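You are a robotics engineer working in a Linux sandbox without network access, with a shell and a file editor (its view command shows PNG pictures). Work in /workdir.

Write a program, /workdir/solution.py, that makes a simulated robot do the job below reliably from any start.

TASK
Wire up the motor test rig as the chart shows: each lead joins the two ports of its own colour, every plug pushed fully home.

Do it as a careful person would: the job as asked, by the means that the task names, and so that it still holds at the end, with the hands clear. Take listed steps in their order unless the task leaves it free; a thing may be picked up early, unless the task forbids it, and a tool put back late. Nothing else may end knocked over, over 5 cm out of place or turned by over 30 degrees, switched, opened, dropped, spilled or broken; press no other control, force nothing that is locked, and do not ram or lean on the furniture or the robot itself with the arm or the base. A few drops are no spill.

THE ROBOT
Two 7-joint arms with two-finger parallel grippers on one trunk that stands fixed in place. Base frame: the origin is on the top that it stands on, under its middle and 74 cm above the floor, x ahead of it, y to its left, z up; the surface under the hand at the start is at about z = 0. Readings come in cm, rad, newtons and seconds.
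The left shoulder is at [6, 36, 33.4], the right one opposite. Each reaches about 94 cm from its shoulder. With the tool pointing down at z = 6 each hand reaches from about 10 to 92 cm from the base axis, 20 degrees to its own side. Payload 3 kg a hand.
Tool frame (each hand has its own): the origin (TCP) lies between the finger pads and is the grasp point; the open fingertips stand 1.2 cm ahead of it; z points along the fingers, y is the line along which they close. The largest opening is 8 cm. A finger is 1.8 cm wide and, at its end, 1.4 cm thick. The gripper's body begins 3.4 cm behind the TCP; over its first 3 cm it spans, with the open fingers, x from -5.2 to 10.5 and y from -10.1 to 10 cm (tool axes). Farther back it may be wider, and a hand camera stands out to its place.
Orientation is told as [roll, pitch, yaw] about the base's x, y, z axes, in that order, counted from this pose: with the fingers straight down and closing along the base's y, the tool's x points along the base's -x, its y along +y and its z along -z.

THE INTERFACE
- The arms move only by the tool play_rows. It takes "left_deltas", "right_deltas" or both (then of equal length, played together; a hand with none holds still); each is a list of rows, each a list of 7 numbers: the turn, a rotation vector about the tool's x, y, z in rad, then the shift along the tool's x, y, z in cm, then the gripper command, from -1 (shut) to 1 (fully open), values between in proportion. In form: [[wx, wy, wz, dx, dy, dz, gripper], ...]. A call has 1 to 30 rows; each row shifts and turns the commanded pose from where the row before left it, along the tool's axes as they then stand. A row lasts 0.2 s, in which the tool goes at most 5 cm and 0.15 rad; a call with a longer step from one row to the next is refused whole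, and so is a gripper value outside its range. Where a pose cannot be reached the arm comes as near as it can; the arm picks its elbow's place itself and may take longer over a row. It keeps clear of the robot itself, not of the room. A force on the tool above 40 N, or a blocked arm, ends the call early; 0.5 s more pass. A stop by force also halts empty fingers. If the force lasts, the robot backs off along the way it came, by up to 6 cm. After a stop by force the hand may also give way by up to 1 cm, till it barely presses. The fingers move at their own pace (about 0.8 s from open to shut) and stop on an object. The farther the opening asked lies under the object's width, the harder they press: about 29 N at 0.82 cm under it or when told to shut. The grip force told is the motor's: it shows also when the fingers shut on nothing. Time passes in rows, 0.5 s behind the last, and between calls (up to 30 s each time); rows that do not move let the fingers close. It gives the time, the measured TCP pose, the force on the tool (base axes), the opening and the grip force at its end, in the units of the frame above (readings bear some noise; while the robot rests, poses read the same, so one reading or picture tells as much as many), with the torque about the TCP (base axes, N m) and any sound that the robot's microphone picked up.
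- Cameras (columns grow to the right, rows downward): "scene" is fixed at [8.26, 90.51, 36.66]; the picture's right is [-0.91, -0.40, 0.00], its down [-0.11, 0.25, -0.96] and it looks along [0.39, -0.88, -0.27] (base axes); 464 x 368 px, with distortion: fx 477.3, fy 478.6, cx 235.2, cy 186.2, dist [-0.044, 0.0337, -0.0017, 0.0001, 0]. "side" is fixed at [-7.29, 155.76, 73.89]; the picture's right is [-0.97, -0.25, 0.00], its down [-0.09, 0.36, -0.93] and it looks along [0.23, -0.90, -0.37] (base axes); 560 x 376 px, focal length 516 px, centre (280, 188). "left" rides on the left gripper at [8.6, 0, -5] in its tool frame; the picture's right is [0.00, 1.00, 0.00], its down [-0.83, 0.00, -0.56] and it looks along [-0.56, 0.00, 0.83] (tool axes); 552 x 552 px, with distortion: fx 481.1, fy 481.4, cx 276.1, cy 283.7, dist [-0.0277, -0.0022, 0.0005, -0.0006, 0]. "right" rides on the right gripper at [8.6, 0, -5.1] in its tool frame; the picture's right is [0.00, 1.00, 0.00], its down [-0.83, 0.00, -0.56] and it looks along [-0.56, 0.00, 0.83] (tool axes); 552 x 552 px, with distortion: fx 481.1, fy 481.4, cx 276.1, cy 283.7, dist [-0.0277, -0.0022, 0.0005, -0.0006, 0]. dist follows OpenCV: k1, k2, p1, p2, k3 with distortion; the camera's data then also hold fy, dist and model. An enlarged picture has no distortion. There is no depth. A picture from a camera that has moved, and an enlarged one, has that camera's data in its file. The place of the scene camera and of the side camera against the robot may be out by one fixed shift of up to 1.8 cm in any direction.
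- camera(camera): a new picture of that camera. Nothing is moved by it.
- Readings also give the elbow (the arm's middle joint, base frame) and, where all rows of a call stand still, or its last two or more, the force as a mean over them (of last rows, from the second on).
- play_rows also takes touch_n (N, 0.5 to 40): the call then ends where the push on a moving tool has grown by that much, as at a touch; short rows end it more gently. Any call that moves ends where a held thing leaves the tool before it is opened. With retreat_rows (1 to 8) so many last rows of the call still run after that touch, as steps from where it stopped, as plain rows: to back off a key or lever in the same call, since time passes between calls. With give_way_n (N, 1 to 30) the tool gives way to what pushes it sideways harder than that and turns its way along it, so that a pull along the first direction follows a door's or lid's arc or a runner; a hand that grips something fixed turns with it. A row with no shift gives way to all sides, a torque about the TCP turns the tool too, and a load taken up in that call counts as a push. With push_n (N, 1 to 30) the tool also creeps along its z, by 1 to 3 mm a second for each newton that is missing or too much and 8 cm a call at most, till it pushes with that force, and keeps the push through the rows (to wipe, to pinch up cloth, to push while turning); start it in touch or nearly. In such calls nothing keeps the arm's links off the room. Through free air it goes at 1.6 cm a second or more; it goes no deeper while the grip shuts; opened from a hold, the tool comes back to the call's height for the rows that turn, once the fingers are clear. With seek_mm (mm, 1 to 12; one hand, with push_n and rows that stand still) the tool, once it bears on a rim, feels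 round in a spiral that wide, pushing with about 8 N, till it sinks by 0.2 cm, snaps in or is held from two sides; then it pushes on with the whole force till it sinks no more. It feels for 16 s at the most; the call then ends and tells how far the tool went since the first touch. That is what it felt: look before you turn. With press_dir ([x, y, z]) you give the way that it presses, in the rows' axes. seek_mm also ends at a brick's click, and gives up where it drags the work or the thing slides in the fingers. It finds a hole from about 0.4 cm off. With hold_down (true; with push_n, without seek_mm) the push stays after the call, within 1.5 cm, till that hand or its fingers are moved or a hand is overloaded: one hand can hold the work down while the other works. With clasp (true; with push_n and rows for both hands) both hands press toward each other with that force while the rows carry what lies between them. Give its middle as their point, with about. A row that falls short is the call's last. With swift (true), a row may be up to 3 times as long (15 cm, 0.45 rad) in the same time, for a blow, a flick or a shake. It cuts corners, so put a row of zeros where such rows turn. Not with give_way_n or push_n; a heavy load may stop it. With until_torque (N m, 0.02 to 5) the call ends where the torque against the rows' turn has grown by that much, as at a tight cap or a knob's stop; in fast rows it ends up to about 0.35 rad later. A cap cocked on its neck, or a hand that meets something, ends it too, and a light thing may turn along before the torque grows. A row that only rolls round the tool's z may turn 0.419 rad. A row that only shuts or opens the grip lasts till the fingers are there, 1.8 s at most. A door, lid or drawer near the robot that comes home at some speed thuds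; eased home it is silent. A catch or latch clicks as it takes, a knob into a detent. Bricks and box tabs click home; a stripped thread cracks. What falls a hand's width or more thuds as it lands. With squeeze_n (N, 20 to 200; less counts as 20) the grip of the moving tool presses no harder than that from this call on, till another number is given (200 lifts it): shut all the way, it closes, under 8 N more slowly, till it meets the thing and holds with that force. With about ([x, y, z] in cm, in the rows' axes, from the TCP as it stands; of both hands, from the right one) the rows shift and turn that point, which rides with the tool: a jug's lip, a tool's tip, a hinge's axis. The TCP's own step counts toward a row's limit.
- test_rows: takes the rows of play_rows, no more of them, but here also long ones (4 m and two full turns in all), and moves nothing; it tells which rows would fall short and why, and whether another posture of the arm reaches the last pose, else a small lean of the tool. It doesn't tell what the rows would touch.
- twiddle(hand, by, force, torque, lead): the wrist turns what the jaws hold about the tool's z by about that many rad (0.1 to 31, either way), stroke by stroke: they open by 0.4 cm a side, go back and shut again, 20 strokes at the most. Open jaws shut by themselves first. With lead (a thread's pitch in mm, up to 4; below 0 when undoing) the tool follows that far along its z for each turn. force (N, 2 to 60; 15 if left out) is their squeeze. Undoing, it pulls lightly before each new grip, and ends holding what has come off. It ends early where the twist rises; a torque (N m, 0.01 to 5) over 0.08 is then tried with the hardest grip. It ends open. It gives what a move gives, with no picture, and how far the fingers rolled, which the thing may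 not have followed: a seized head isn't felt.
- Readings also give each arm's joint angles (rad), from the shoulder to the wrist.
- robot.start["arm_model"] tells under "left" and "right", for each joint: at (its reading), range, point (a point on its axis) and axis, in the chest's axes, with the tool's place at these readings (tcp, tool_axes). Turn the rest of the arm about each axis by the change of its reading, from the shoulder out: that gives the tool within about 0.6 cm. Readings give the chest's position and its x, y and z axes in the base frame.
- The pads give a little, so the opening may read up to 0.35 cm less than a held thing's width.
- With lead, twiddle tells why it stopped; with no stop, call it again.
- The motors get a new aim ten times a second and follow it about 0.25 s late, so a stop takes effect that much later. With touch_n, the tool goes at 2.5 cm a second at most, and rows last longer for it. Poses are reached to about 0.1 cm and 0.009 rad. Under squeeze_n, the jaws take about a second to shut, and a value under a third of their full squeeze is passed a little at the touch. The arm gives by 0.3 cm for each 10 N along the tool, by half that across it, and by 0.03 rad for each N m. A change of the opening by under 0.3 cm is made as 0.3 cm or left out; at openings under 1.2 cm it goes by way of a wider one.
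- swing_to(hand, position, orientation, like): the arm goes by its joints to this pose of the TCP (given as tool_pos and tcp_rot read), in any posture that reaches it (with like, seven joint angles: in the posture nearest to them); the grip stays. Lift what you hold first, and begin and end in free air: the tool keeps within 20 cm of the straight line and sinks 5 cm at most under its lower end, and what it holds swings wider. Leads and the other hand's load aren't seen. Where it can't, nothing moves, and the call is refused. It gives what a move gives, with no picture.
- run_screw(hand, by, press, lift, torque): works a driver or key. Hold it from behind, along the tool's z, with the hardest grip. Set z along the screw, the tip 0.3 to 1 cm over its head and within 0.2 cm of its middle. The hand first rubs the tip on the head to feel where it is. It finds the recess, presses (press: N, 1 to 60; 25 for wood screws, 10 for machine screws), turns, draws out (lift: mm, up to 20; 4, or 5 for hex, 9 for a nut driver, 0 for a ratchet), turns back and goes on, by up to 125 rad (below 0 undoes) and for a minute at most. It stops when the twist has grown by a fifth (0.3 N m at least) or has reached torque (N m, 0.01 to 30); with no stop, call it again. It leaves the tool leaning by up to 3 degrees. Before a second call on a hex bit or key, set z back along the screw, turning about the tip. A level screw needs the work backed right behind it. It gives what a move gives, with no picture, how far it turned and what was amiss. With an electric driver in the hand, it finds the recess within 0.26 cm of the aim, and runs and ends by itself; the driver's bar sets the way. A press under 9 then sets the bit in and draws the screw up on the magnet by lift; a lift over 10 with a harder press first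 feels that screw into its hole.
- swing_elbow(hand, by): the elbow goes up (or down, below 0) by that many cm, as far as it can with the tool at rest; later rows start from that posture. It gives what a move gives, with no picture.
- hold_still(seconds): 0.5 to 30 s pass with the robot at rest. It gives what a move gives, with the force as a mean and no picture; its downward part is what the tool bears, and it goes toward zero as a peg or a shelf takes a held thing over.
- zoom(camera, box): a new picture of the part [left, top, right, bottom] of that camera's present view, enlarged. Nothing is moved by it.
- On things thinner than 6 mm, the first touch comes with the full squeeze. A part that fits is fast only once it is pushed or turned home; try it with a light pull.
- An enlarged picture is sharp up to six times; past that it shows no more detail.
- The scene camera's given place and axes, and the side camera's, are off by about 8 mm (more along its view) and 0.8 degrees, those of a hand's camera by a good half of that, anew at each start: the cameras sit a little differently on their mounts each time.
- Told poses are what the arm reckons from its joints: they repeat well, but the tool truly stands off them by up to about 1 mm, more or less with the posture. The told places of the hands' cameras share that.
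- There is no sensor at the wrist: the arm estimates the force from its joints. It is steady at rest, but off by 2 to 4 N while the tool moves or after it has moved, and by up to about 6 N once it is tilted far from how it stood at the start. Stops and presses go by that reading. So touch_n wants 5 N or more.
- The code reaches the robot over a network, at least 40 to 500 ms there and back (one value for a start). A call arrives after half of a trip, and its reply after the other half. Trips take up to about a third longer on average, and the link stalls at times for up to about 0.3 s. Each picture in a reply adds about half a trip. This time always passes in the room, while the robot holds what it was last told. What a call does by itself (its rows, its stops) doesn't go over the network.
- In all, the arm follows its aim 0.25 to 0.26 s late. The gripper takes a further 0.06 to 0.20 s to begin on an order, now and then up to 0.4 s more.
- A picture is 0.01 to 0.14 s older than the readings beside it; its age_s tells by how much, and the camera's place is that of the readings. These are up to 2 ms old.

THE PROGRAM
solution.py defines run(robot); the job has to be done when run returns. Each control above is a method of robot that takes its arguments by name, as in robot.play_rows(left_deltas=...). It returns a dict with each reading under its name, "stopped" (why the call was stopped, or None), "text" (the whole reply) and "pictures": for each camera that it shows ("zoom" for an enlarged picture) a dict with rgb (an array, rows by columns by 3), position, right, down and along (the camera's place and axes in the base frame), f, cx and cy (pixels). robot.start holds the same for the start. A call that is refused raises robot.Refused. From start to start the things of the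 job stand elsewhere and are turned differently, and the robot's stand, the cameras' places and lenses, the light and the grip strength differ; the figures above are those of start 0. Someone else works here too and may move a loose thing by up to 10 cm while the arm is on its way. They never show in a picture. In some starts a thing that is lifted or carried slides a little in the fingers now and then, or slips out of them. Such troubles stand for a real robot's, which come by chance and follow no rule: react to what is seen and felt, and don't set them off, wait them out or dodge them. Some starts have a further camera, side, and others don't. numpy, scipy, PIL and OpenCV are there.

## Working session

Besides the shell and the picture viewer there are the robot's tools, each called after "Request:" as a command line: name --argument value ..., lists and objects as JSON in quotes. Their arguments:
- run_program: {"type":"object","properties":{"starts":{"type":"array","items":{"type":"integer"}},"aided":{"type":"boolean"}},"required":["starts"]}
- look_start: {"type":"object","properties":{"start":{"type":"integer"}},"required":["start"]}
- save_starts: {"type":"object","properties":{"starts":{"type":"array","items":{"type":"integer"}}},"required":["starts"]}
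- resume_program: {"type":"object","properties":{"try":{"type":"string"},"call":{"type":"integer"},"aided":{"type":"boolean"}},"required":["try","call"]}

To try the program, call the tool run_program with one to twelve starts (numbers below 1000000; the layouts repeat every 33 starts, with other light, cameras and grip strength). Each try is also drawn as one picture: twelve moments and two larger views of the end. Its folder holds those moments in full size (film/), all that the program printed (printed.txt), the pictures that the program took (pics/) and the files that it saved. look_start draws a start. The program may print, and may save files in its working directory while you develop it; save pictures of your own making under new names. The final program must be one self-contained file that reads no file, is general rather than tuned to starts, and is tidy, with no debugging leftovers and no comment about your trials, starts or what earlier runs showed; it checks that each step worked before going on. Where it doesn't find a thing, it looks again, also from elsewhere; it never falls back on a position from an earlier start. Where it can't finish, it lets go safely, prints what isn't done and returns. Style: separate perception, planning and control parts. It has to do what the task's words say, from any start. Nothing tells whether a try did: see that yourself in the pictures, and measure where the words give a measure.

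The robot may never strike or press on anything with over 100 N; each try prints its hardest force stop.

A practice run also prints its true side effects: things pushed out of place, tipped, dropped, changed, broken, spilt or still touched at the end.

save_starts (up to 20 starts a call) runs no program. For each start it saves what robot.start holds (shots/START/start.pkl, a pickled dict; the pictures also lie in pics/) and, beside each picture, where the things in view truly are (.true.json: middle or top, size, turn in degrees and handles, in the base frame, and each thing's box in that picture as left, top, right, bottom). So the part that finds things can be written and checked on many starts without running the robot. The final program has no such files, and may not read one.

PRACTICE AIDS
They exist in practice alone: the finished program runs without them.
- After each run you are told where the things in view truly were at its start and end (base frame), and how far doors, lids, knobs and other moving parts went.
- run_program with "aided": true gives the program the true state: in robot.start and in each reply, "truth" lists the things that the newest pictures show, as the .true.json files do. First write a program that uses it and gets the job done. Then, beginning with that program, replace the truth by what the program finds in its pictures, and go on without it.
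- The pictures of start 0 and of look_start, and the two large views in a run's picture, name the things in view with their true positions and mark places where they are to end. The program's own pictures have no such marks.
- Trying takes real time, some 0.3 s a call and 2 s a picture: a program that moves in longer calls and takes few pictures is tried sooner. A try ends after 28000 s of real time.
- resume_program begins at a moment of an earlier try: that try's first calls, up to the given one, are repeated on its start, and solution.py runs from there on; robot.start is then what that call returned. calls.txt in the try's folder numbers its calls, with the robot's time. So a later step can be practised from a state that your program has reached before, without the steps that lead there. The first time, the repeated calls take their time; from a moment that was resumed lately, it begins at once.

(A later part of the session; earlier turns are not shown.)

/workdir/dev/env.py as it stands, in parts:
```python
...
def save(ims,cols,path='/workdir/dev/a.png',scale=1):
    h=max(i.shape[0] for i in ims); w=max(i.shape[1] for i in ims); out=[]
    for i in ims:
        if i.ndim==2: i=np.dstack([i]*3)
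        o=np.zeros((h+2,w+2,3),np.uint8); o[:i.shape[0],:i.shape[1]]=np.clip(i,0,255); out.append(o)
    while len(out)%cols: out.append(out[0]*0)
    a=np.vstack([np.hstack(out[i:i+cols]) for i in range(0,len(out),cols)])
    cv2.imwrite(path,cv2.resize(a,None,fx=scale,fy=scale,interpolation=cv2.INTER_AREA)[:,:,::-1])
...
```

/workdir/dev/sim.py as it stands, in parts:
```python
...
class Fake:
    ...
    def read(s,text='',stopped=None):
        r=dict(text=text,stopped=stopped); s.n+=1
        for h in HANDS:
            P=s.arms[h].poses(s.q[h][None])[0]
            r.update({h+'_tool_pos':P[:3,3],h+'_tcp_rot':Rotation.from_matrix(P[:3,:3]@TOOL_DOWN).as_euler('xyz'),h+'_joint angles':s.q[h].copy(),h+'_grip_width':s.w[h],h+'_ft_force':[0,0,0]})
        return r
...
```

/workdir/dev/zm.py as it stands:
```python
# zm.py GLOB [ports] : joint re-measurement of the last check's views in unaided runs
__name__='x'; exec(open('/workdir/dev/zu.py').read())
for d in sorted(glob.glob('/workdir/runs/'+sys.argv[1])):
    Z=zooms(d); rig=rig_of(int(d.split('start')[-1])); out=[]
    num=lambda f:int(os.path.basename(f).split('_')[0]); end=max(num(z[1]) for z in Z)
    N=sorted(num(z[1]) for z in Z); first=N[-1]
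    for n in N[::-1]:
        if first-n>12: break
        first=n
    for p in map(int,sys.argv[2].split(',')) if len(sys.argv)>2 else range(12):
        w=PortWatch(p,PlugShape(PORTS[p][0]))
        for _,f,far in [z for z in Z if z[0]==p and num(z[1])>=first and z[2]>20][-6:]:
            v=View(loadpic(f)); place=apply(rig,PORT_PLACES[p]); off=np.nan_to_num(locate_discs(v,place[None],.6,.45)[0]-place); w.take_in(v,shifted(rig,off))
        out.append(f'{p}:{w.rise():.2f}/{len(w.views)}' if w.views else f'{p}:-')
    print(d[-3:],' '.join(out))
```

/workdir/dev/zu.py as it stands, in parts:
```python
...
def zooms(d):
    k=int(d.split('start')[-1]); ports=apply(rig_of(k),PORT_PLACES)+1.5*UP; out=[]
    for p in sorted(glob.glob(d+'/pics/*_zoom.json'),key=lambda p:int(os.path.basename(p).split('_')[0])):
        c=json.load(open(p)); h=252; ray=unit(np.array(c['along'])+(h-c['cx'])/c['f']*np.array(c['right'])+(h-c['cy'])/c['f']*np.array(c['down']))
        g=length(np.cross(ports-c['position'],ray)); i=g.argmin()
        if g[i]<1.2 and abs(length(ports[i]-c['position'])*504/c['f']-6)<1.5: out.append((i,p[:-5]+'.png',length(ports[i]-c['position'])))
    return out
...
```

View /workdir/dev/a.png

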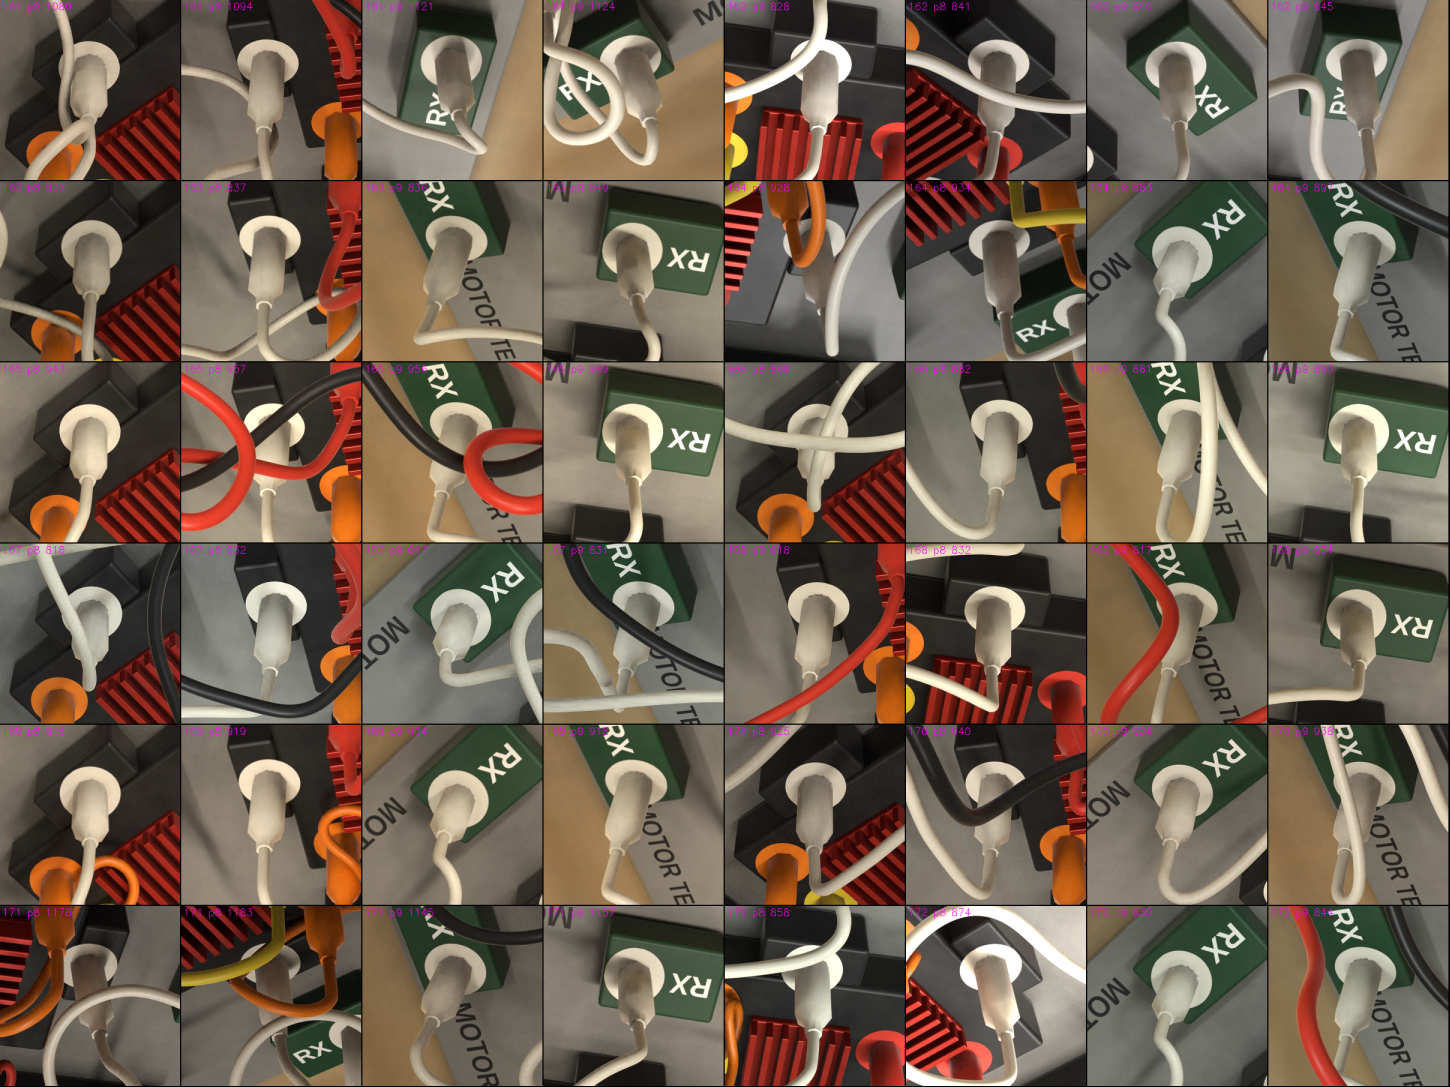

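```bash
cd /workdir; timeout 500 python3 dev/zm.py '096*' 8,9 | cut -c1-100; python3 - <<'E'
__name__='x'; import sys; exec(open('/workdir/dev/zu.py').read())
ims=[]
for k,p in ((167,10),(169,2),(170,7),(171,8),(164,8),(166,9)):
    d=f'/workdir/runs/096_start{k}'
    Z=[z for z in zooms(d) if z[0]==p][-3:]
    for _,f,far in Z+Z[:3-len(Z)]:
        im=np.clip(cv2.imread(f)[20:340,92:412,::-1]*1.15,0,255).astype(np.uint8).copy(); cv2.putText(im,f'{k} p{p} {os.path.basename(f).split("_")[0]}',(3,16),0,.55,(255,0,255),1); ims.append(im)
save(ims,6,scale=.78)
E
```

```text
161 8:-0.02/2 9:0.02/6
162 8:0.01/4 9:-0.04/5
163 8:-0.01/2 9:0.00/3
164 8:-0.01/6 9:-0.02/2
165 8:0.02/2 9:-0.03/3
166 8:0.02/2 9:-0.01/3
167 8:0.01/2 9:-0.00/2
168 8:0.00/3 9:-0.03/3
169 8:-0.00/2 9:0.01/2
170 8:0.01/2 9:-0.01/2
171 8:-0.03/6 9:-0.07/3
172 8:-0.01/4 9:-0.01/2
```

View /workdir/dev/a.png

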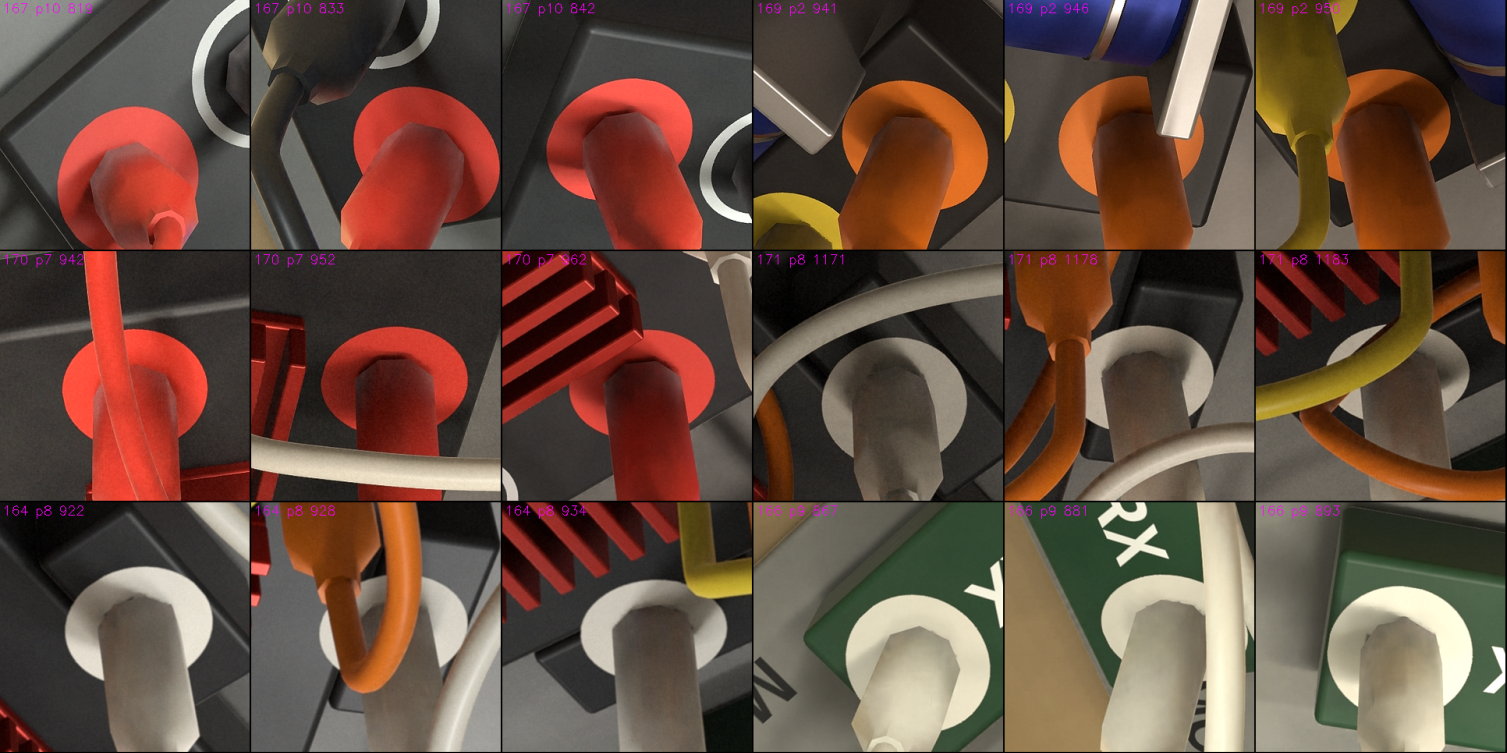

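Request:
run_program --starts '[173,174,175,176,177,178,179,180,181,182,183,184]'

```text
start 173: the program did not end by itself; ended at 1338 s after 825 calls; force stops 0; side effects: none; picture: runs/097_start173/film.png
truly, at the start (base frame, cm): red lead middle [44.4, 34.8, 0.3]; red plug middle [40.0, 28.1, 0.6], turned 165.0 degrees; red plug middle [44.2, 26.8, 0.6], turned 165.0 degrees; black lead middle [32.8, 34.2, 0.3]; black plug middle [31.6, 26.3, 0.6], turned -171.0 degrees; black plug middle [36.0, 26.9, 0.6], turned -170.0 degrees; blue lead middle [50.8, -24.6, 0.3]; blue plug middle [44.7, -19.3, 0.6], turned -144.0 degrees; blue plug middle [48.4, -16.9, 0.6], turned -145.0 degrees; yellow lead middle [35.7, -29.1, 0.3]; yellow plug middle [31.1, -22.6, 0.6], turned -159.0 degrees; orange lead middle [23.7, -19.5, 0.3]; orange plug middle [17.4, -14.5, 0.6], turned -143.0 degrees; orange plug middle [21.0, -12.0, 0.6], turned -143.0 degrees; white lead middle [25.6, 26.9, 0.3]; white plug middle [19.2, 22.4, 0.6], turned -169.0 degrees
truly, at the end (base frame, cm): red lead middle [34.7, 11.4, 8.4]; red plug middle [29.2, 13.1, 4.0], turned -91.0 degrees; red plug middle [36.2, 6.9, 3.7], turned 67.0 degrees; black lead middle [35.0, 12.0, 9.5]; black plug middle [39.8, 6.9, 3.7], turned -16.0 degrees; black plug middle [29.2, 15.5, 4.0], turned 82.0 degrees; blue lead middle [43.7, -1.0, 7.8]; blue plug middle [40.5, -5.6, 3.7], turned -111.0 degrees; blue plug middle [40.5, 0.3, 3.7], turned 135.0 degrees; yellow lead middle [38.3, -1.6, 5.8]; yellow plug middle [37.7, -5.6, 3.7], turned 30.0 degrees; yellow plug middle [37.7, 0.3, 3.7], turned 88.0 degrees; orange lead middle [36.9, -1.4, 9.9]; orange plug middle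 [34.9, -5.6, 3.7], turned -1.0 degrees; orange plug middle [34.9, 0.3, 3.7], turned -169.0 degrees; white lead middle [29.7, 6.3, 8.5]
black lead: the plug does not look home

start 174: the program ran to its end; ended at 1667 s after 1030 calls; force stops 1, the hardest at 40 N; side effects: none; picture: runs/097_start174/film.png
truly, at the start (base frame, cm): red lead middle [45.2, 30.4, 0.3]; red plug middle [40.6, 24.0, 0.6], turned 163.0 degrees; red plug middle [44.7, 22.5, 0.6], turned 163.0 degrees; black lead middle [33.8, 32.9, 0.3]; black plug middle [30.5, 25.6, 0.6], turned 173.0 degrees; black plug middle [34.8, 25.0, 0.6], turned 174.0 degrees; blue lead middle [41.8, -29.0, 0.3]; blue plug middle [42.9, -21.6, 0.6], turned 156.0 degrees; blue plug middle [45.2, -21.8, 0.6], turned 171.0 degrees; yellow lead middle [34.9, -26.1, 0.3]; yellow plug middle [32.1, -18.4, 0.6], turned -170.0 degrees; yellow plug middle [36.6, -18.6, 0.6], turned -174.0 degrees; orange lead middle [20.7, -20.9, 0.3]; orange plug middle [21.0, -12.9, 0.6], turned -165.0 degrees; white lead middle [18.2, 20.9, 0.3]; white plug middle [20.2, 13.3, 0.6], turned -127.0 degrees
truly, at the end (base frame, cm): red lead middle [35.0, 11.6, 8.1]; red plug middle [29.2, 13.1, 4.0], turned -75.0 degrees; red plug middle [36.2, 6.9, 3.7], turned 106.0 degrees; black lead middle [34.5, 11.8, 9.5]; black plug middle [39.8, 6.9, 3.7], turned 14.0 degrees; black plug middle [29.2, 15.5, 4.0], turned 135.0 degrees; blue lead middle [43.3, -3.2, 9.3]; blue plug middle [40.5, -5.6, 3.7], turned -47.0 degrees; blue plug middle [40.5, 0.3, 3.7], turned 32.0 degrees; yellow lead middle [40.3, -0.5, 7.6]; yellow plug middle [37.7, -5.6, 3.7], turned -91.0 degrees; yellow plug middle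 [37.7, 0.3, 3.7], turned 106.0 degrees; orange lead middle [36.8, -2.4, 9.1]; orange plug middle [34.9, 0.3, 3.7], turned 166.0 degrees; orange plug middle [34.9, -5.6, 3.7], turned -179.0 degrees; white lead middle [32.0, 5.8, 5.9]
blue lead: something is in the fingers' way
blue lead: something is in the fingers' way
blue lead: no plug can be taken where it lies
orange lead: the plug sits badly in the fingers
All leads are wired.

start 175: the program ran to its end; ended at 1831 s after 938 calls; force stops 0; side effects: none; picture: runs/097_start175/film.png
truly, at the start (base frame, cm): red lead middle [38.2, 34.6, 0.3]; red plug middle [40.5, 27.0, 0.6], turned -144.0 degrees; red plug middle [44.2, 29.4, 0.6], turned -145.0 degrees; black lead middle [19.1, 22.2, 0.3]; black plug middle [19.7, 14.2, 0.6], turned -158.0 degrees; black plug middle [23.8, 15.7, 0.6], turned -158.0 degrees; blue lead middle [42.5, -26.6, 0.3]; blue plug middle [40.7, -18.8, 0.6], turned 180.0 degrees; blue plug middle [45.1, -19.0, 0.6], turned 179.0 degrees; yellow lead middle [34.0, -24.4, 0.3]; yellow plug middle [30.5, -17.3, 0.6], turned -168.0 degrees; yellow plug middle [34.8, -16.5, 0.6], turned -168.0 degrees; orange lead middle [13.9, -19.7, 0.3]; orange plug middle [14.5, -11.8, 0.6], turned 162.0 degrees; orange plug middle [18.6, -13.3, 0.6], turned 162.0 degrees; white lead middle [35.2, 27.8, 0.3]
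truly, at the end (base frame, cm): red lead middle [34.3, 12.6, 7.9]; red plug middle [29.2, 13.1, 4.0], turned 121.0 degrees; red plug middle [36.2, 6.9, 3.7], turned 138.0 degrees; black lead middle [34.8, 10.3, 7.4]; black plug middle [29.2, 15.5, 4.0], turned 165.0 degrees; black plug middle [39.8, 6.9, 3.7], turned 106.0 degrees; blue lead middle [43.1, -2.2, 10.3]; blue plug middle [40.5, -5.6, 3.7], turned -120.0 degrees; blue plug middle [40.5, 0.3, 3.7], turned 121.0 degrees; yellow lead middle [40.7, -1.8, 9.2]; yellow plug middle [37.7, -5.6, 3.7], turned -1.0 degrees; yellow plug middle [37.7, 0.3, 3.7], turned 166.0 degrees; orange lead middle [36.8, -4.2, 9.7]; orange plug middle [34.9, 0.3, 3.7], turned -173.0 degrees; orange plug middle [34.9, -5.6, 3.7], turned 88.0 degrees; white lead middle [30.7, 0.5, 9.1]
orange lead: the right arm found no way back
the right hand did not get there (stopped in row 2 (right hand): the arm was blocked (forearm on something outside); the commanded pose is now the measured one)
the right arm was stopped (stopped (right hand): the arm was blocked; the commanded pose is now the measured one)
the right arm was stopped (stopped (right hand): the arm was blocked (forearm on something outside); the commanded pose is now the measured one)
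the left arm was stopped (stopped in row 13 (right hand): the arm was blocked (hand on the other arm); the commanded pose is now the measured one)
orange lead: no plug can be taken where it lies
All leads are wired.

start 176: the program ran to its end; ended at 1386 s after 837 calls; force stops 1, the hardest at 40 N; side effects: none; picture: runs/097_start176/film.png
truly, at the start (base frame, cm): red lead middle [43.9, 33.7, 0.3]; red plug middle [42.1, 25.9, 0.6], turned -175.0 degrees; red plug middle [46.5, 26.1, 0.6], turned -175.0 degrees; black lead middle [33.4, 31.4, 0.3]; black plug middle [30.4, 24.1, 0.6], turned 175.0 degrees; black plug middle [34.7, 23.6, 0.6], turned 176.0 degrees; blue lead middle [44.9, -23.5, 0.3]; blue plug middle [39.6, -17.6, 0.6], turned -152.0 degrees; blue plug middle [43.5, -15.7, 0.6], turned -153.0 degrees; yellow lead middle [30.2, -24.3, 0.3]; yellow plug middle [30.9, -16.4, 0.6], turned 160.0 degrees; yellow plug middle [35.0, -18.0, 0.6], turned 160.0 degrees; orange lead middle [16.2, -17.0, 0.3]; orange plug middle [14.9, -9.1, 0.6], turned 176.0 degrees; orange plug middle [19.2, -9.6, 0.6], turned 176.0 degrees; white lead middle [17.9, 19.7, 0.3]
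truly, at the end (base frame, cm): red lead middle [32.7, 10.7, 9.4]; red plug middle [36.2, 6.9, 3.7], turned 61.0 degrees; red plug middle [29.2, 13.1, 4.0], turned -122.0 degrees; black lead middle [33.0, 10.8, 8.6]; black plug middle [39.8, 6.9, 3.7], turned 16.0 degrees; black plug middle [29.2, 15.5, 4.0], turned 135.0 degrees; blue lead middle [43.9, -1.4, 8.4]; blue plug middle [40.5, -5.6, 3.7], turned -89.0 degrees; blue plug middle [40.5, 0.3, 3.7], turned 134.0 degrees; yellow lead middle [40.9, -2.5, 8.2]; yellow plug middle [37.7, 0.3, 3.7], turned -135.0 degrees; yellow plug middle [37.7, -5.6, 3.7], turned 151.0 degrees; orange lead middle [38.2, -2.6, 8.3]; orange plug middle [34.9, 0.3, 3.7], turned -121.0 degrees; orange plug middle [34.9, -5.6, 3.7], turned 179.0 degrees; white lead middle [30.3, 1.3, 8.6]
red lead: no plug can be taken where it lies
All leads are wired.

start 177: the program ran to its end; ended at 1563 s after 930 calls; force stops 0; side effects: none; picture: runs/097_start177/film.png
truly, at the start (base frame, cm): red lead middle [41.2, 33.6, 0.3]; red plug middle [40.0, 25.7, 0.6], turned -171.0 degrees; red plug middle [44.3, 26.3, 0.6], turned -171.0 degrees; black lead middle [35.8, 28.8, 0.3]; black plug middle [31.4, 22.1, 0.6], turned 165.0 degrees; black plug middle [35.6, 20.8, 0.6], turned 165.0 degrees; blue lead middle [40.9, -24.8, 0.3]; blue plug middle [39.2, -16.9, 0.6], turned 179.0 degrees; blue plug middle [43.6, -17.2, 0.6], turned 178.0 degrees; yellow lead middle [32.5, -26.0, 0.3]; yellow plug middle [31.3, -18.1, 0.6], turned 175.0 degrees; yellow plug middle [35.6, -18.6, 0.6], turned 175.0 degrees; orange lead middle [19.7, -16.9, 0.3]; orange plug middle [19.5, -9.0, 0.6], turned 167.0 degrees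; orange plug middle [23.7, -10.1, 0.6], turned 167.0 degrees; white lead middle [14.8, 18.1, 0.3]
truly, at the end (base frame, cm): red lead middle [34.9, 10.4, 10.2]; red plug middle [29.2, 13.1, 4.0], turned -89.0 degrees; red plug middle [36.2, 6.9, 3.7], turned 61.0 degrees; black lead middle [35.4, 13.8, 8.2]; black plug middle [29.2, 15.5, 4.0], turned 162.0 degrees; black plug middle [39.8, 6.9, 3.7], turned 153.0 degrees; blue lead middle [39.9, -5.1, 6.8]; blue plug middle [40.5, -5.6, 3.7], turned -19.0 degrees; blue plug middle [40.5, 0.3, 3.7], turned 75.0 degrees; yellow lead middle [39.6, 0.0, 6.1]; yellow plug middle [37.7, -5.6, 3.7], turned -76.0 degrees; yellow plug middle [37.7, 0.3, 3.7], turned 134.0 degrees; orange lead middle [37.2, -2.1, 9.5]; orange plug middle [34.9, -5.6, 3.7], turned 42.0 degrees; orange plug middle [34.9, 0.3, 3.7], turned 175.0 degrees; white lead middle [30.4, 0.9, 9.6]
blue lead: a plug is out of its port again
blue lead: no loose plug was found
All leads are wired.

start 178: the program ran to its end; ended at 1475 s after 879 calls; force stops 2, the hardest at 40 N; side effects: none; picture: runs/097_start178/film.png
truly, at the start (base frame, cm): red lead middle [43.9, 34.7, 0.3]; red plug middle [39.3, 28.2, 0.6], turned 163.0 degrees; red plug middle [43.4, 26.8, 0.6], turned 162.0 degrees; black lead middle [34.6, 28.2, 0.3]; black plug middle [32.5, 20.5, 0.6], turned -178.0 degrees; black plug middle [36.9, 20.6, 0.6], turned -177.0 degrees; blue lead middle [42.8, -29.5, 0.3]; blue plug middle [40.3, -22.0, 0.6], turned -176.0 degrees; blue plug middle [44.8, -21.8, 0.6], turned 95.0 degrees; yellow lead middle [43.6, -23.2, 0.3]; yellow plug middle [41.1, -15.7, 0.6], turned -176.0 degrees; yellow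 plug middle [45.5, -15.5, 0.6], turned -176.0 degrees; orange lead middle [25.0, -26.3, 0.3]; orange plug middle [21.2, -19.3, 0.6], turned -166.0 degrees; orange plug middle [25.5, -18.4, 0.6], turned -166.0 degrees; white lead middle [11.1, 18.6, 0.3]
truly, at the end (base frame, cm): red lead middle [33.9, 11.7, 6.1]; red plug middle [29.2, 13.1, 4.0], turned -90.0 degrees; red plug middle [36.2, 6.9, 3.7], turned 137.0 degrees; black lead middle [33.7, 9.4, 9.3]; black plug middle [39.8, 6.9, 3.7], turned -121.0 degrees; black plug middle [29.2, 15.5, 4.0], turned 25.0 degrees; blue lead middle [44.1, -2.1, 8.5]; blue plug middle [40.5, -5.6, 3.7], turned -91.0 degrees; blue plug middle [40.5, 0.3, 3.7], turned 164.0 degrees; yellow lead middle [40.7, -1.8, 8.7]; yellow plug middle [37.7, -5.6, 3.7], turned -1.0 degrees; yellow plug middle [37.7, 0.3, 3.7], turned 137.0 degrees; orange lead middle [37.8, -2.2, 8.4]; orange plug middle [34.9, 0.3, 3.7], turned -150.0 degrees; orange plug middle [34.9, -5.6, 3.7], turned -166.0 degrees; white lead middle [29.8, 5.7, 9.3]
blue lead: the grasp missed
blue lead: the grasp missed
All leads are wired.

start 179: the program ran to its end; ended at 1717 s after 958 calls; force stops 1, the hardest at 40 N; side effects: none; picture: runs/097_start179/film.png
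truly, at the start (base frame, cm): red lead middle [38.4, 34.8, 0.4]; red plug middle [40.5, 26.9, 0.6], turned -47.0 degrees; red plug middle [44.6, 29.8, 0.6], turned 45.0 degrees; black lead middle [37.0, 35.4, 0.5]; black plug middle [32.3, 28.8, 0.6], turned 153.0 degrees; black plug middle [36.2, 27.5, 0.6], turned 137.0 degrees; blue lead middle [41.6, -24.0, 0.3]; blue plug middle [38.9, -16.5, 0.6], turned -174.0 degrees; blue plug middle [43.3, -16.2, 0.6], turned -175.0 degrees; yellow lead middle [33.5, -27.0, 0.3]; yellow plug middle [30.0, -19.8, 0.6], turned -168.0 degrees; yellow plug middle [34.4, -19.0, 0.6], turned -168.0 degrees; orange lead middle [15.7, -18.0, 0.3]; orange plug middle [17.3, -10.2, 0.6], turned 154.0 degrees; orange plug middle [21.2, -12.3, 0.6], turned 154.0 degrees; white lead middle [15.2, 21.6, 0.3]
truly, at the end (base frame, cm): red lead middle [33.6, 8.6, 7.3]; red plug middle [29.2, 13.1, 4.0], turned -90.0 degrees; red plug middle [36.2, 6.9, 3.7], turned 45.0 degrees; black lead middle [34.4, 10.5, 6.9]; black plug middle [29.2, 15.5, 4.0], turned -134.0 degrees; black plug middle [39.8, 6.9, 3.7], turned -135.0 degrees; blue lead middle [43.8, -2.9, 9.5]; blue plug middle [40.5, -5.6, 3.7], turned -105.0 degrees; blue plug middle [40.5, 0.3, 3.7], turned 106.0 degrees; yellow lead middle [38.8, 0.2, 5.6]; yellow plug middle [37.7, -5.6, 3.7], turned -44.0 degrees; yellow plug middle [37.7, 0.3, 3.7], turned 90.0 degrees; orange lead middle [37.9, -2.4, 7.1]; orange plug middle [34.9, 0.3, 3.7], turned -150.0 degrees; orange plug middle [34.9, -5.6, 3.7], turned -179.0 degrees; white lead middle [31.5, 6.1, 5.8]
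red lead: the plug does not look home
black lead: the plug does not look home
black lead: no loose plug was found
All leads are wired.

start 180: the program did not end by itself; ended at 1415 s after 796 calls; force stops 0; side effects: none; picture: runs/097_start180/film.png
truly, at the start (base frame, cm): red lead middle [43.8, 28.8, 0.3]; red plug middle [41.6, 21.1, 0.6], turned -177.0 degrees; red plug middle [46.0, 21.1, 0.6], turned -177.0 degrees; black lead middle [20.4, 23.0, 0.3]; black plug middle [20.0, 15.1, 0.6], turned -165.0 degrees; black plug middle [24.2, 16.1, 0.6], turned -166.0 degrees; blue lead middle [45.7, -24.6, 0.3]; blue plug middle [42.5, -17.3, 0.6], turned -170.0 degrees; blue plug middle [46.9, -16.7, 0.6], turned -171.0 degrees; yellow lead middle [38.4, -26.4, 0.3]; yellow plug middle [32.9, -20.7, 0.6], turned -150.0 degrees; yellow plug middle [36.8, -18.6, 0.6], turned -150.0 degrees; orange lead middle [23.3, -23.7, 0.3]; orange plug middle [19.4, -16.8, 0.6], turned -165.0 degrees; orange plug middle [23.7, -15.7, 0.6], turned -165.0 degrees; white lead middle [20.1, 31.4, 0.3]
truly, at the end (base frame, cm): red lead middle [31.3, 10.6, 9.6]; red plug middle [29.2, 13.1, 4.0], turned 121.0 degrees; red plug middle [36.2, 6.9, 3.7], turned -90.0 degrees; black lead middle [35.0, 12.1, 10.4]; black plug middle [29.2, 15.5, 4.0], turned 142.0 degrees; black plug middle [39.8, 6.9, 3.7], turned 121.0 degrees; blue lead middle [43.6, -2.0, 6.5]; blue plug middle [40.5, -5.6, 3.7], turned -46.0 degrees; blue plug middle [40.5, 0.3, 3.7], turned 75.0 degrees; yellow lead middle [39.9, -0.8, 7.7]; yellow plug middle [37.7, -5.6, 3.7], turned 29.0 degrees; yellow plug middle [37.7, 0.3, 3.7], turned -179.0 degrees; orange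 lead middle [36.2, 0.2, 7.0]; orange plug middle [34.9, -5.6, 3.7], turned 0.0 degrees; orange plug middle [34.9, 0.3, 3.7], turned -179.0 degrees; white lead middle [31.0, 0.2, 7.3]
black lead: the plug does not look home

start 181: the program ran to its end; ended at 1529 s after 910 calls; force stops 0; side effects: none; picture: runs/097_start181/film.png
truly, at the start (base frame, cm): red lead middle [50.6, 32.8, 0.3]; red plug middle [45.6, 26.7, 0.6], turned 159.0 degrees; red plug middle [49.6, 24.9, 0.6], turned 159.0 degrees; black lead middle [29.9, 31.4, 0.3]; black plug middle [32.3, 23.8, 0.6], turned -145.0 degrees; black plug middle [35.9, 26.2, 0.6], turned -145.0 degrees; blue lead middle [40.5, -22.9, 0.3]; blue plug middle [40.1, -14.9, 0.6], turned 169.0 degrees; blue plug middle [44.4, -15.9, 0.6], turned 169.0 degrees; yellow lead middle [31.6, -25.1, 0.3]; yellow plug middle [30.7, -17.2, 0.6], turned 172.0 degrees; yellow plug middle [35.1, -17.9, 0.6], turned 172.0 degrees; orange lead middle [17.4, -17.0, 0.3]; orange plug middle [12.3, -11.0, 0.6], turned -154.0 degrees; orange plug middle [16.3, -9.1, 0.6], turned -154.0 degrees; white lead middle [20.7, 31.0, 0.3]
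truly, at the end (base frame, cm): red lead middle [34.3, 10.3, 7.2]; red plug middle [29.2, 13.1, 4.0], turned -75.0 degrees; red plug middle [36.2, 6.9, 3.7], turned 148.0 degrees; black lead middle [36.4, 12.7, 7.9]; black plug middle [39.8, 6.9, 3.7], turned -46.0 degrees; black plug middle [29.2, 15.5, 4.0], turned 76.0 degrees; blue lead middle [44.1, -2.7, 7.8]; blue plug middle [40.5, -5.6, 3.7], turned -30.0 degrees; blue plug middle [40.5, 0.3, 3.7], turned 76.0 degrees; yellow lead middle [40.4, -1.1, 8.9]; yellow plug middle [37.7, -5.6, 3.7], turned -92.0 degrees; yellow plug middle [37.7, 0.3, 3.7], turned 135.0 degrees; orange lead middle [37.8, -3.3, 9.2]; orange plug middle [34.9, 0.3, 3.7], turned 180.0 degrees; orange plug middle [34.9, -5.6, 3.7], turned 76.0 degrees; white lead middle [29.8, 0.5, 6.2]
white lead: the grasp missed
white lead: a plug stands 0.10 cm high
All leads are wired.

start 182: the program ran to its end; ended at 1909 s after 1177 calls; force stops 1, the hardest at 40 N; side effects: none; picture: runs/097_start182/film.png
truly, at the start (base frame, cm): red lead middle [43.0, 32.6, 0.3]; red plug middle [39.8, 25.4, 0.6], turned 175.0 degrees; red plug middle [44.2, 24.8, 0.6], turned 174.0 degrees; black lead middle [31.4, 30.5, 0.3]; black plug middle [31.2, 22.5, 0.6], turned -164.0 degrees; black plug middle [35.5, 23.6, 0.6], turned -163.0 degrees; blue lead middle [44.8, -28.9, 0.3]; blue plug middle [40.3, -22.3, 0.6], turned -159.0 degrees; yellow lead middle [35.2, -26.2, 0.3]; yellow plug middle [31.7, -19.1, 0.6], turned -168.0 degrees; orange lead middle [19.4, -19.0, 0.3]; orange plug middle [22.1, -11.5, 0.6], turned 146.0 degrees; orange plug middle [25.7, -14.1, 0.6], turned 146.0 degrees; white lead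 middle [24.9, 32.6, 0.3]; white plug middle [23.1, 25.0, 0.6], turned -126.0 degrees; white plug middle [27.5, 25.3, 0.6], turned -160.0 degrees
truly, at the end (base frame, cm): red lead middle [34.8, 10.4, 9.9]; red plug middle [29.2, 13.1, 4.0], turned -89.0 degrees; red plug middle [36.2, 6.9, 3.7], turned 46.0 degrees; black lead middle [34.3, 10.8, 6.3]; black plug middle [39.8, 6.9, 3.7], turned 15.0 degrees; black plug middle [29.2, 15.5, 4.0], turned 16.0 degrees; blue lead middle [43.7, -2.4, 9.7]; blue plug middle [40.5, -5.6, 3.7], turned -91.0 degrees; blue plug middle [40.5, 0.3, 3.7], turned 166.0 degrees; yellow lead middle [40.6, -1.6, 9.5]; yellow plug middle [37.7, -5.6, 3.7], turned -90.0 degrees; yellow plug middle [37.7, 0.3, 3.7], turned 120.0 degrees; orange lead middle [32.3, -3.0, 8.0]; orange plug middle [34.9, -5.6, 3.7], turned 1.0 degrees; orange plug middle [34.9, 0.3, 3.7], turned 163.0 degrees; white lead middle [30.0, 1.4, 5.9]
white lead: the plug sits badly in the fingers
white lead: a plug is out of its port again
white lead: a plug is out of its port again
white lead: the grasp missed
All leads are wired.

start 183: the program ran to its end; ended at 1497 s after 817 calls; force stops 1, the hardest at 40 N; side effects: none; picture: runs/097_start183/film.png
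truly, at the start (base frame, cm): red lead middle [40.5, 31.5, 0.3]; red plug middle [40.5, 23.5, 0.6], turned -162.0 degrees; red plug middle [44.7, 24.7, 0.6], turned -162.0 degrees; black lead middle [31.5, 30.3, 0.3]; black plug middle [31.8, 22.3, 0.6], turned -160.0 degrees; black plug middle [36.0, 23.7, 0.6], turned -159.0 degrees; blue lead middle [42.5, -22.5, 0.3]; blue plug middle [40.7, -14.7, 0.6], turned 179.0 degrees; blue plug middle [45.1, -14.9, 0.6], turned 178.0 degrees; yellow lead middle [34.3, -27.9, 0.3]; yellow plug middle [31.0, -20.6, 0.6], turned -170.0 degrees; yellow plug middle [35.4, -20.0, 0.6], turned -170.0 degrees; orange lead middle [19.5, -26.5, 0.3]; orange plug middle [17.1, -18.9, 0.6], turned -177.0 degrees; orange plug middle [21.5, -18.8, 0.6], turned -177.0 degrees; white lead middle [23.2, 20.1, 0.3]
truly, at the end (base frame, cm): red lead middle [34.9, 11.7, 7.7]; red plug middle [29.2, 13.1, 4.1], turned -91.0 degrees; red plug middle [36.2, 6.9, 3.7], turned 61.0 degrees; black lead middle [33.0, 9.5, 8.3]; black plug middle [39.8, 6.9, 3.7], turned 105.0 degrees; black plug middle [29.2, 15.5, 4.0], turned 0.0 degrees; blue lead middle [43.8, -1.8, 9.3]; blue plug middle [40.5, -5.6, 3.7], turned -92.0 degrees; blue plug middle [40.5, 0.3, 3.7], turned 134.0 degrees; yellow lead middle [40.8, -1.3, 8.9]; yellow plug middle [37.7, -5.6, 3.7], turned -91.0 degrees; yellow plug middle [37.7, 0.3, 3.7], turned 136.0 degrees; orange lead middle [37.8, -2.7, 8.6]; orange plug middle [34.9, 0.3, 3.7], turned 165.0 degrees; orange plug middle [34.9, -5.6, 3.7], turned -180.0 degrees; white lead middle [30.6, 6.6, 8.5]
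All leads are wired.

start 184: the program ran to its end; ended at 1622 s after 865 calls; force stops 0; side effects: none; picture: runs/097_start184/film.png
truly, at the start (base frame, cm): red lead middle [42.0, 35.2, 0.3]; red plug middle [40.8, 27.4, 0.6], turned -170.0 degrees; red plug middle [45.2, 28.0, 0.6], turned -170.0 degrees; black lead middle [33.3, 35.2, 0.4]; black plug middle [30.6, 27.7, 0.6], turned 163.0 degrees; black plug middle [34.6, 27.4, 0.6], turned 175.0 degrees; blue lead middle [40.9, -23.9, 0.3]; blue plug middle [39.9, -16.0, 0.6], turned 174.0 degrees; blue plug middle [44.2, -16.6, 0.6], turned 173.0 degrees; yellow lead middle [28.0, -26.1, 0.3]; yellow plug middle [30.7, -18.6, 0.6], turned 146.0 degrees; yellow plug middle [34.3, -21.1, 0.6], turned 146.0 degrees; orange lead middle [20.7, -23.2, 0.3]; orange plug middle [19.0, -15.4, 0.6], turned 179.0 degrees; orange plug middle [23.4, -15.7, 0.6], turned 179.0 degrees; white lead middle [27.6, 34.2, 0.3]
truly, at the end (base frame, cm): red lead middle [34.5, 11.1, 9.3]; red plug middle [29.2, 13.1, 4.0], turned -119.0 degrees; red plug middle [36.2, 6.9, 3.7], turned 58.0 degrees; black lead middle [36.1, 12.7, 7.6]; black plug middle [29.2, 15.5, 4.0], turned -78.0 degrees; black plug middle [39.8, 6.9, 3.7], turned 66.0 degrees; blue lead middle [43.6, -1.2, 7.4]; blue plug middle [40.5, -5.6, 3.7], turned -31.0 degrees; blue plug middle [40.5, 0.3, 3.7], turned 134.0 degrees; yellow lead middle [40.8, -3.1, 8.3]; yellow plug middle [37.7, 0.3, 3.7], turned -89.0 degrees; yellow plug middle [37.7, -5.6, 3.7], turned 150.0 degrees; orange lead middle [35.1, 0.1, 5.6]; orange plug middle [34.9, -5.6, 3.7], turned 0.0 degrees; orange plug middle [34.9, 0.3, 3.7], turned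 95.0 degrees; white lead middle [31.0, 0.7, 9.0]
yellow lead: no plug can be taken where it lies
red lead: the plug does not look home
All leads are wired.
```

```bash
cd /workdir; ls runs/097_start173 runs/097_start180; for r in 173 180; do echo == $r; tail -n 15 runs/097_start$r/printed.txt | cut -c1-200; tail -n 12 runs/097_start$r/calls.txt; ls runs/097_start$r/pics | tail -n 6; done
```

```text
runs/097_start173:
calls.txt
film
film.png
pics
printed.txt
solution.py

runs/097_start180:
calls.txt
film
film.png
pics
printed.txt
solution.py
== 173
black lead: the plug does not look home
814 1326.8 s zoom
815 1327.0 s zoom
816 1329.7 s swing_to
817 1331.8 s swing_to
818 1333.5 s swing_to
819 1336.1 s swing_to
820 1337.3 s swing_to
821 1337.3 s zoom
822 1337.6 s zoom
823 1337.8 s zoom
824 1338.1 s zoom
825 1338.3 s zoom
884_zoom.json
884_zoom.png
885_zoom.json
885_zoom.png
886_zoom.json
886_zoom.png
== 180
black lead: the plug does not look home
785 1396.8 s zoom
786 1397.7 s zoom
787 1401.0 s swing_to
788 1403.5 s swing_to
789 1405.5 s swing_to
790 1407.0 s play_rows
791 1409.9 s swing_to
792 1410.3 s zoom
793 1411.0 s zoom
794 1411.8 s zoom
795 1414.8 s swing_to
796 1415.1 s zoom
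852_zoom.json
852_zoom.png
853_zoom.json
853_zoom.png
856_zoom.json
856_zoom.png
```

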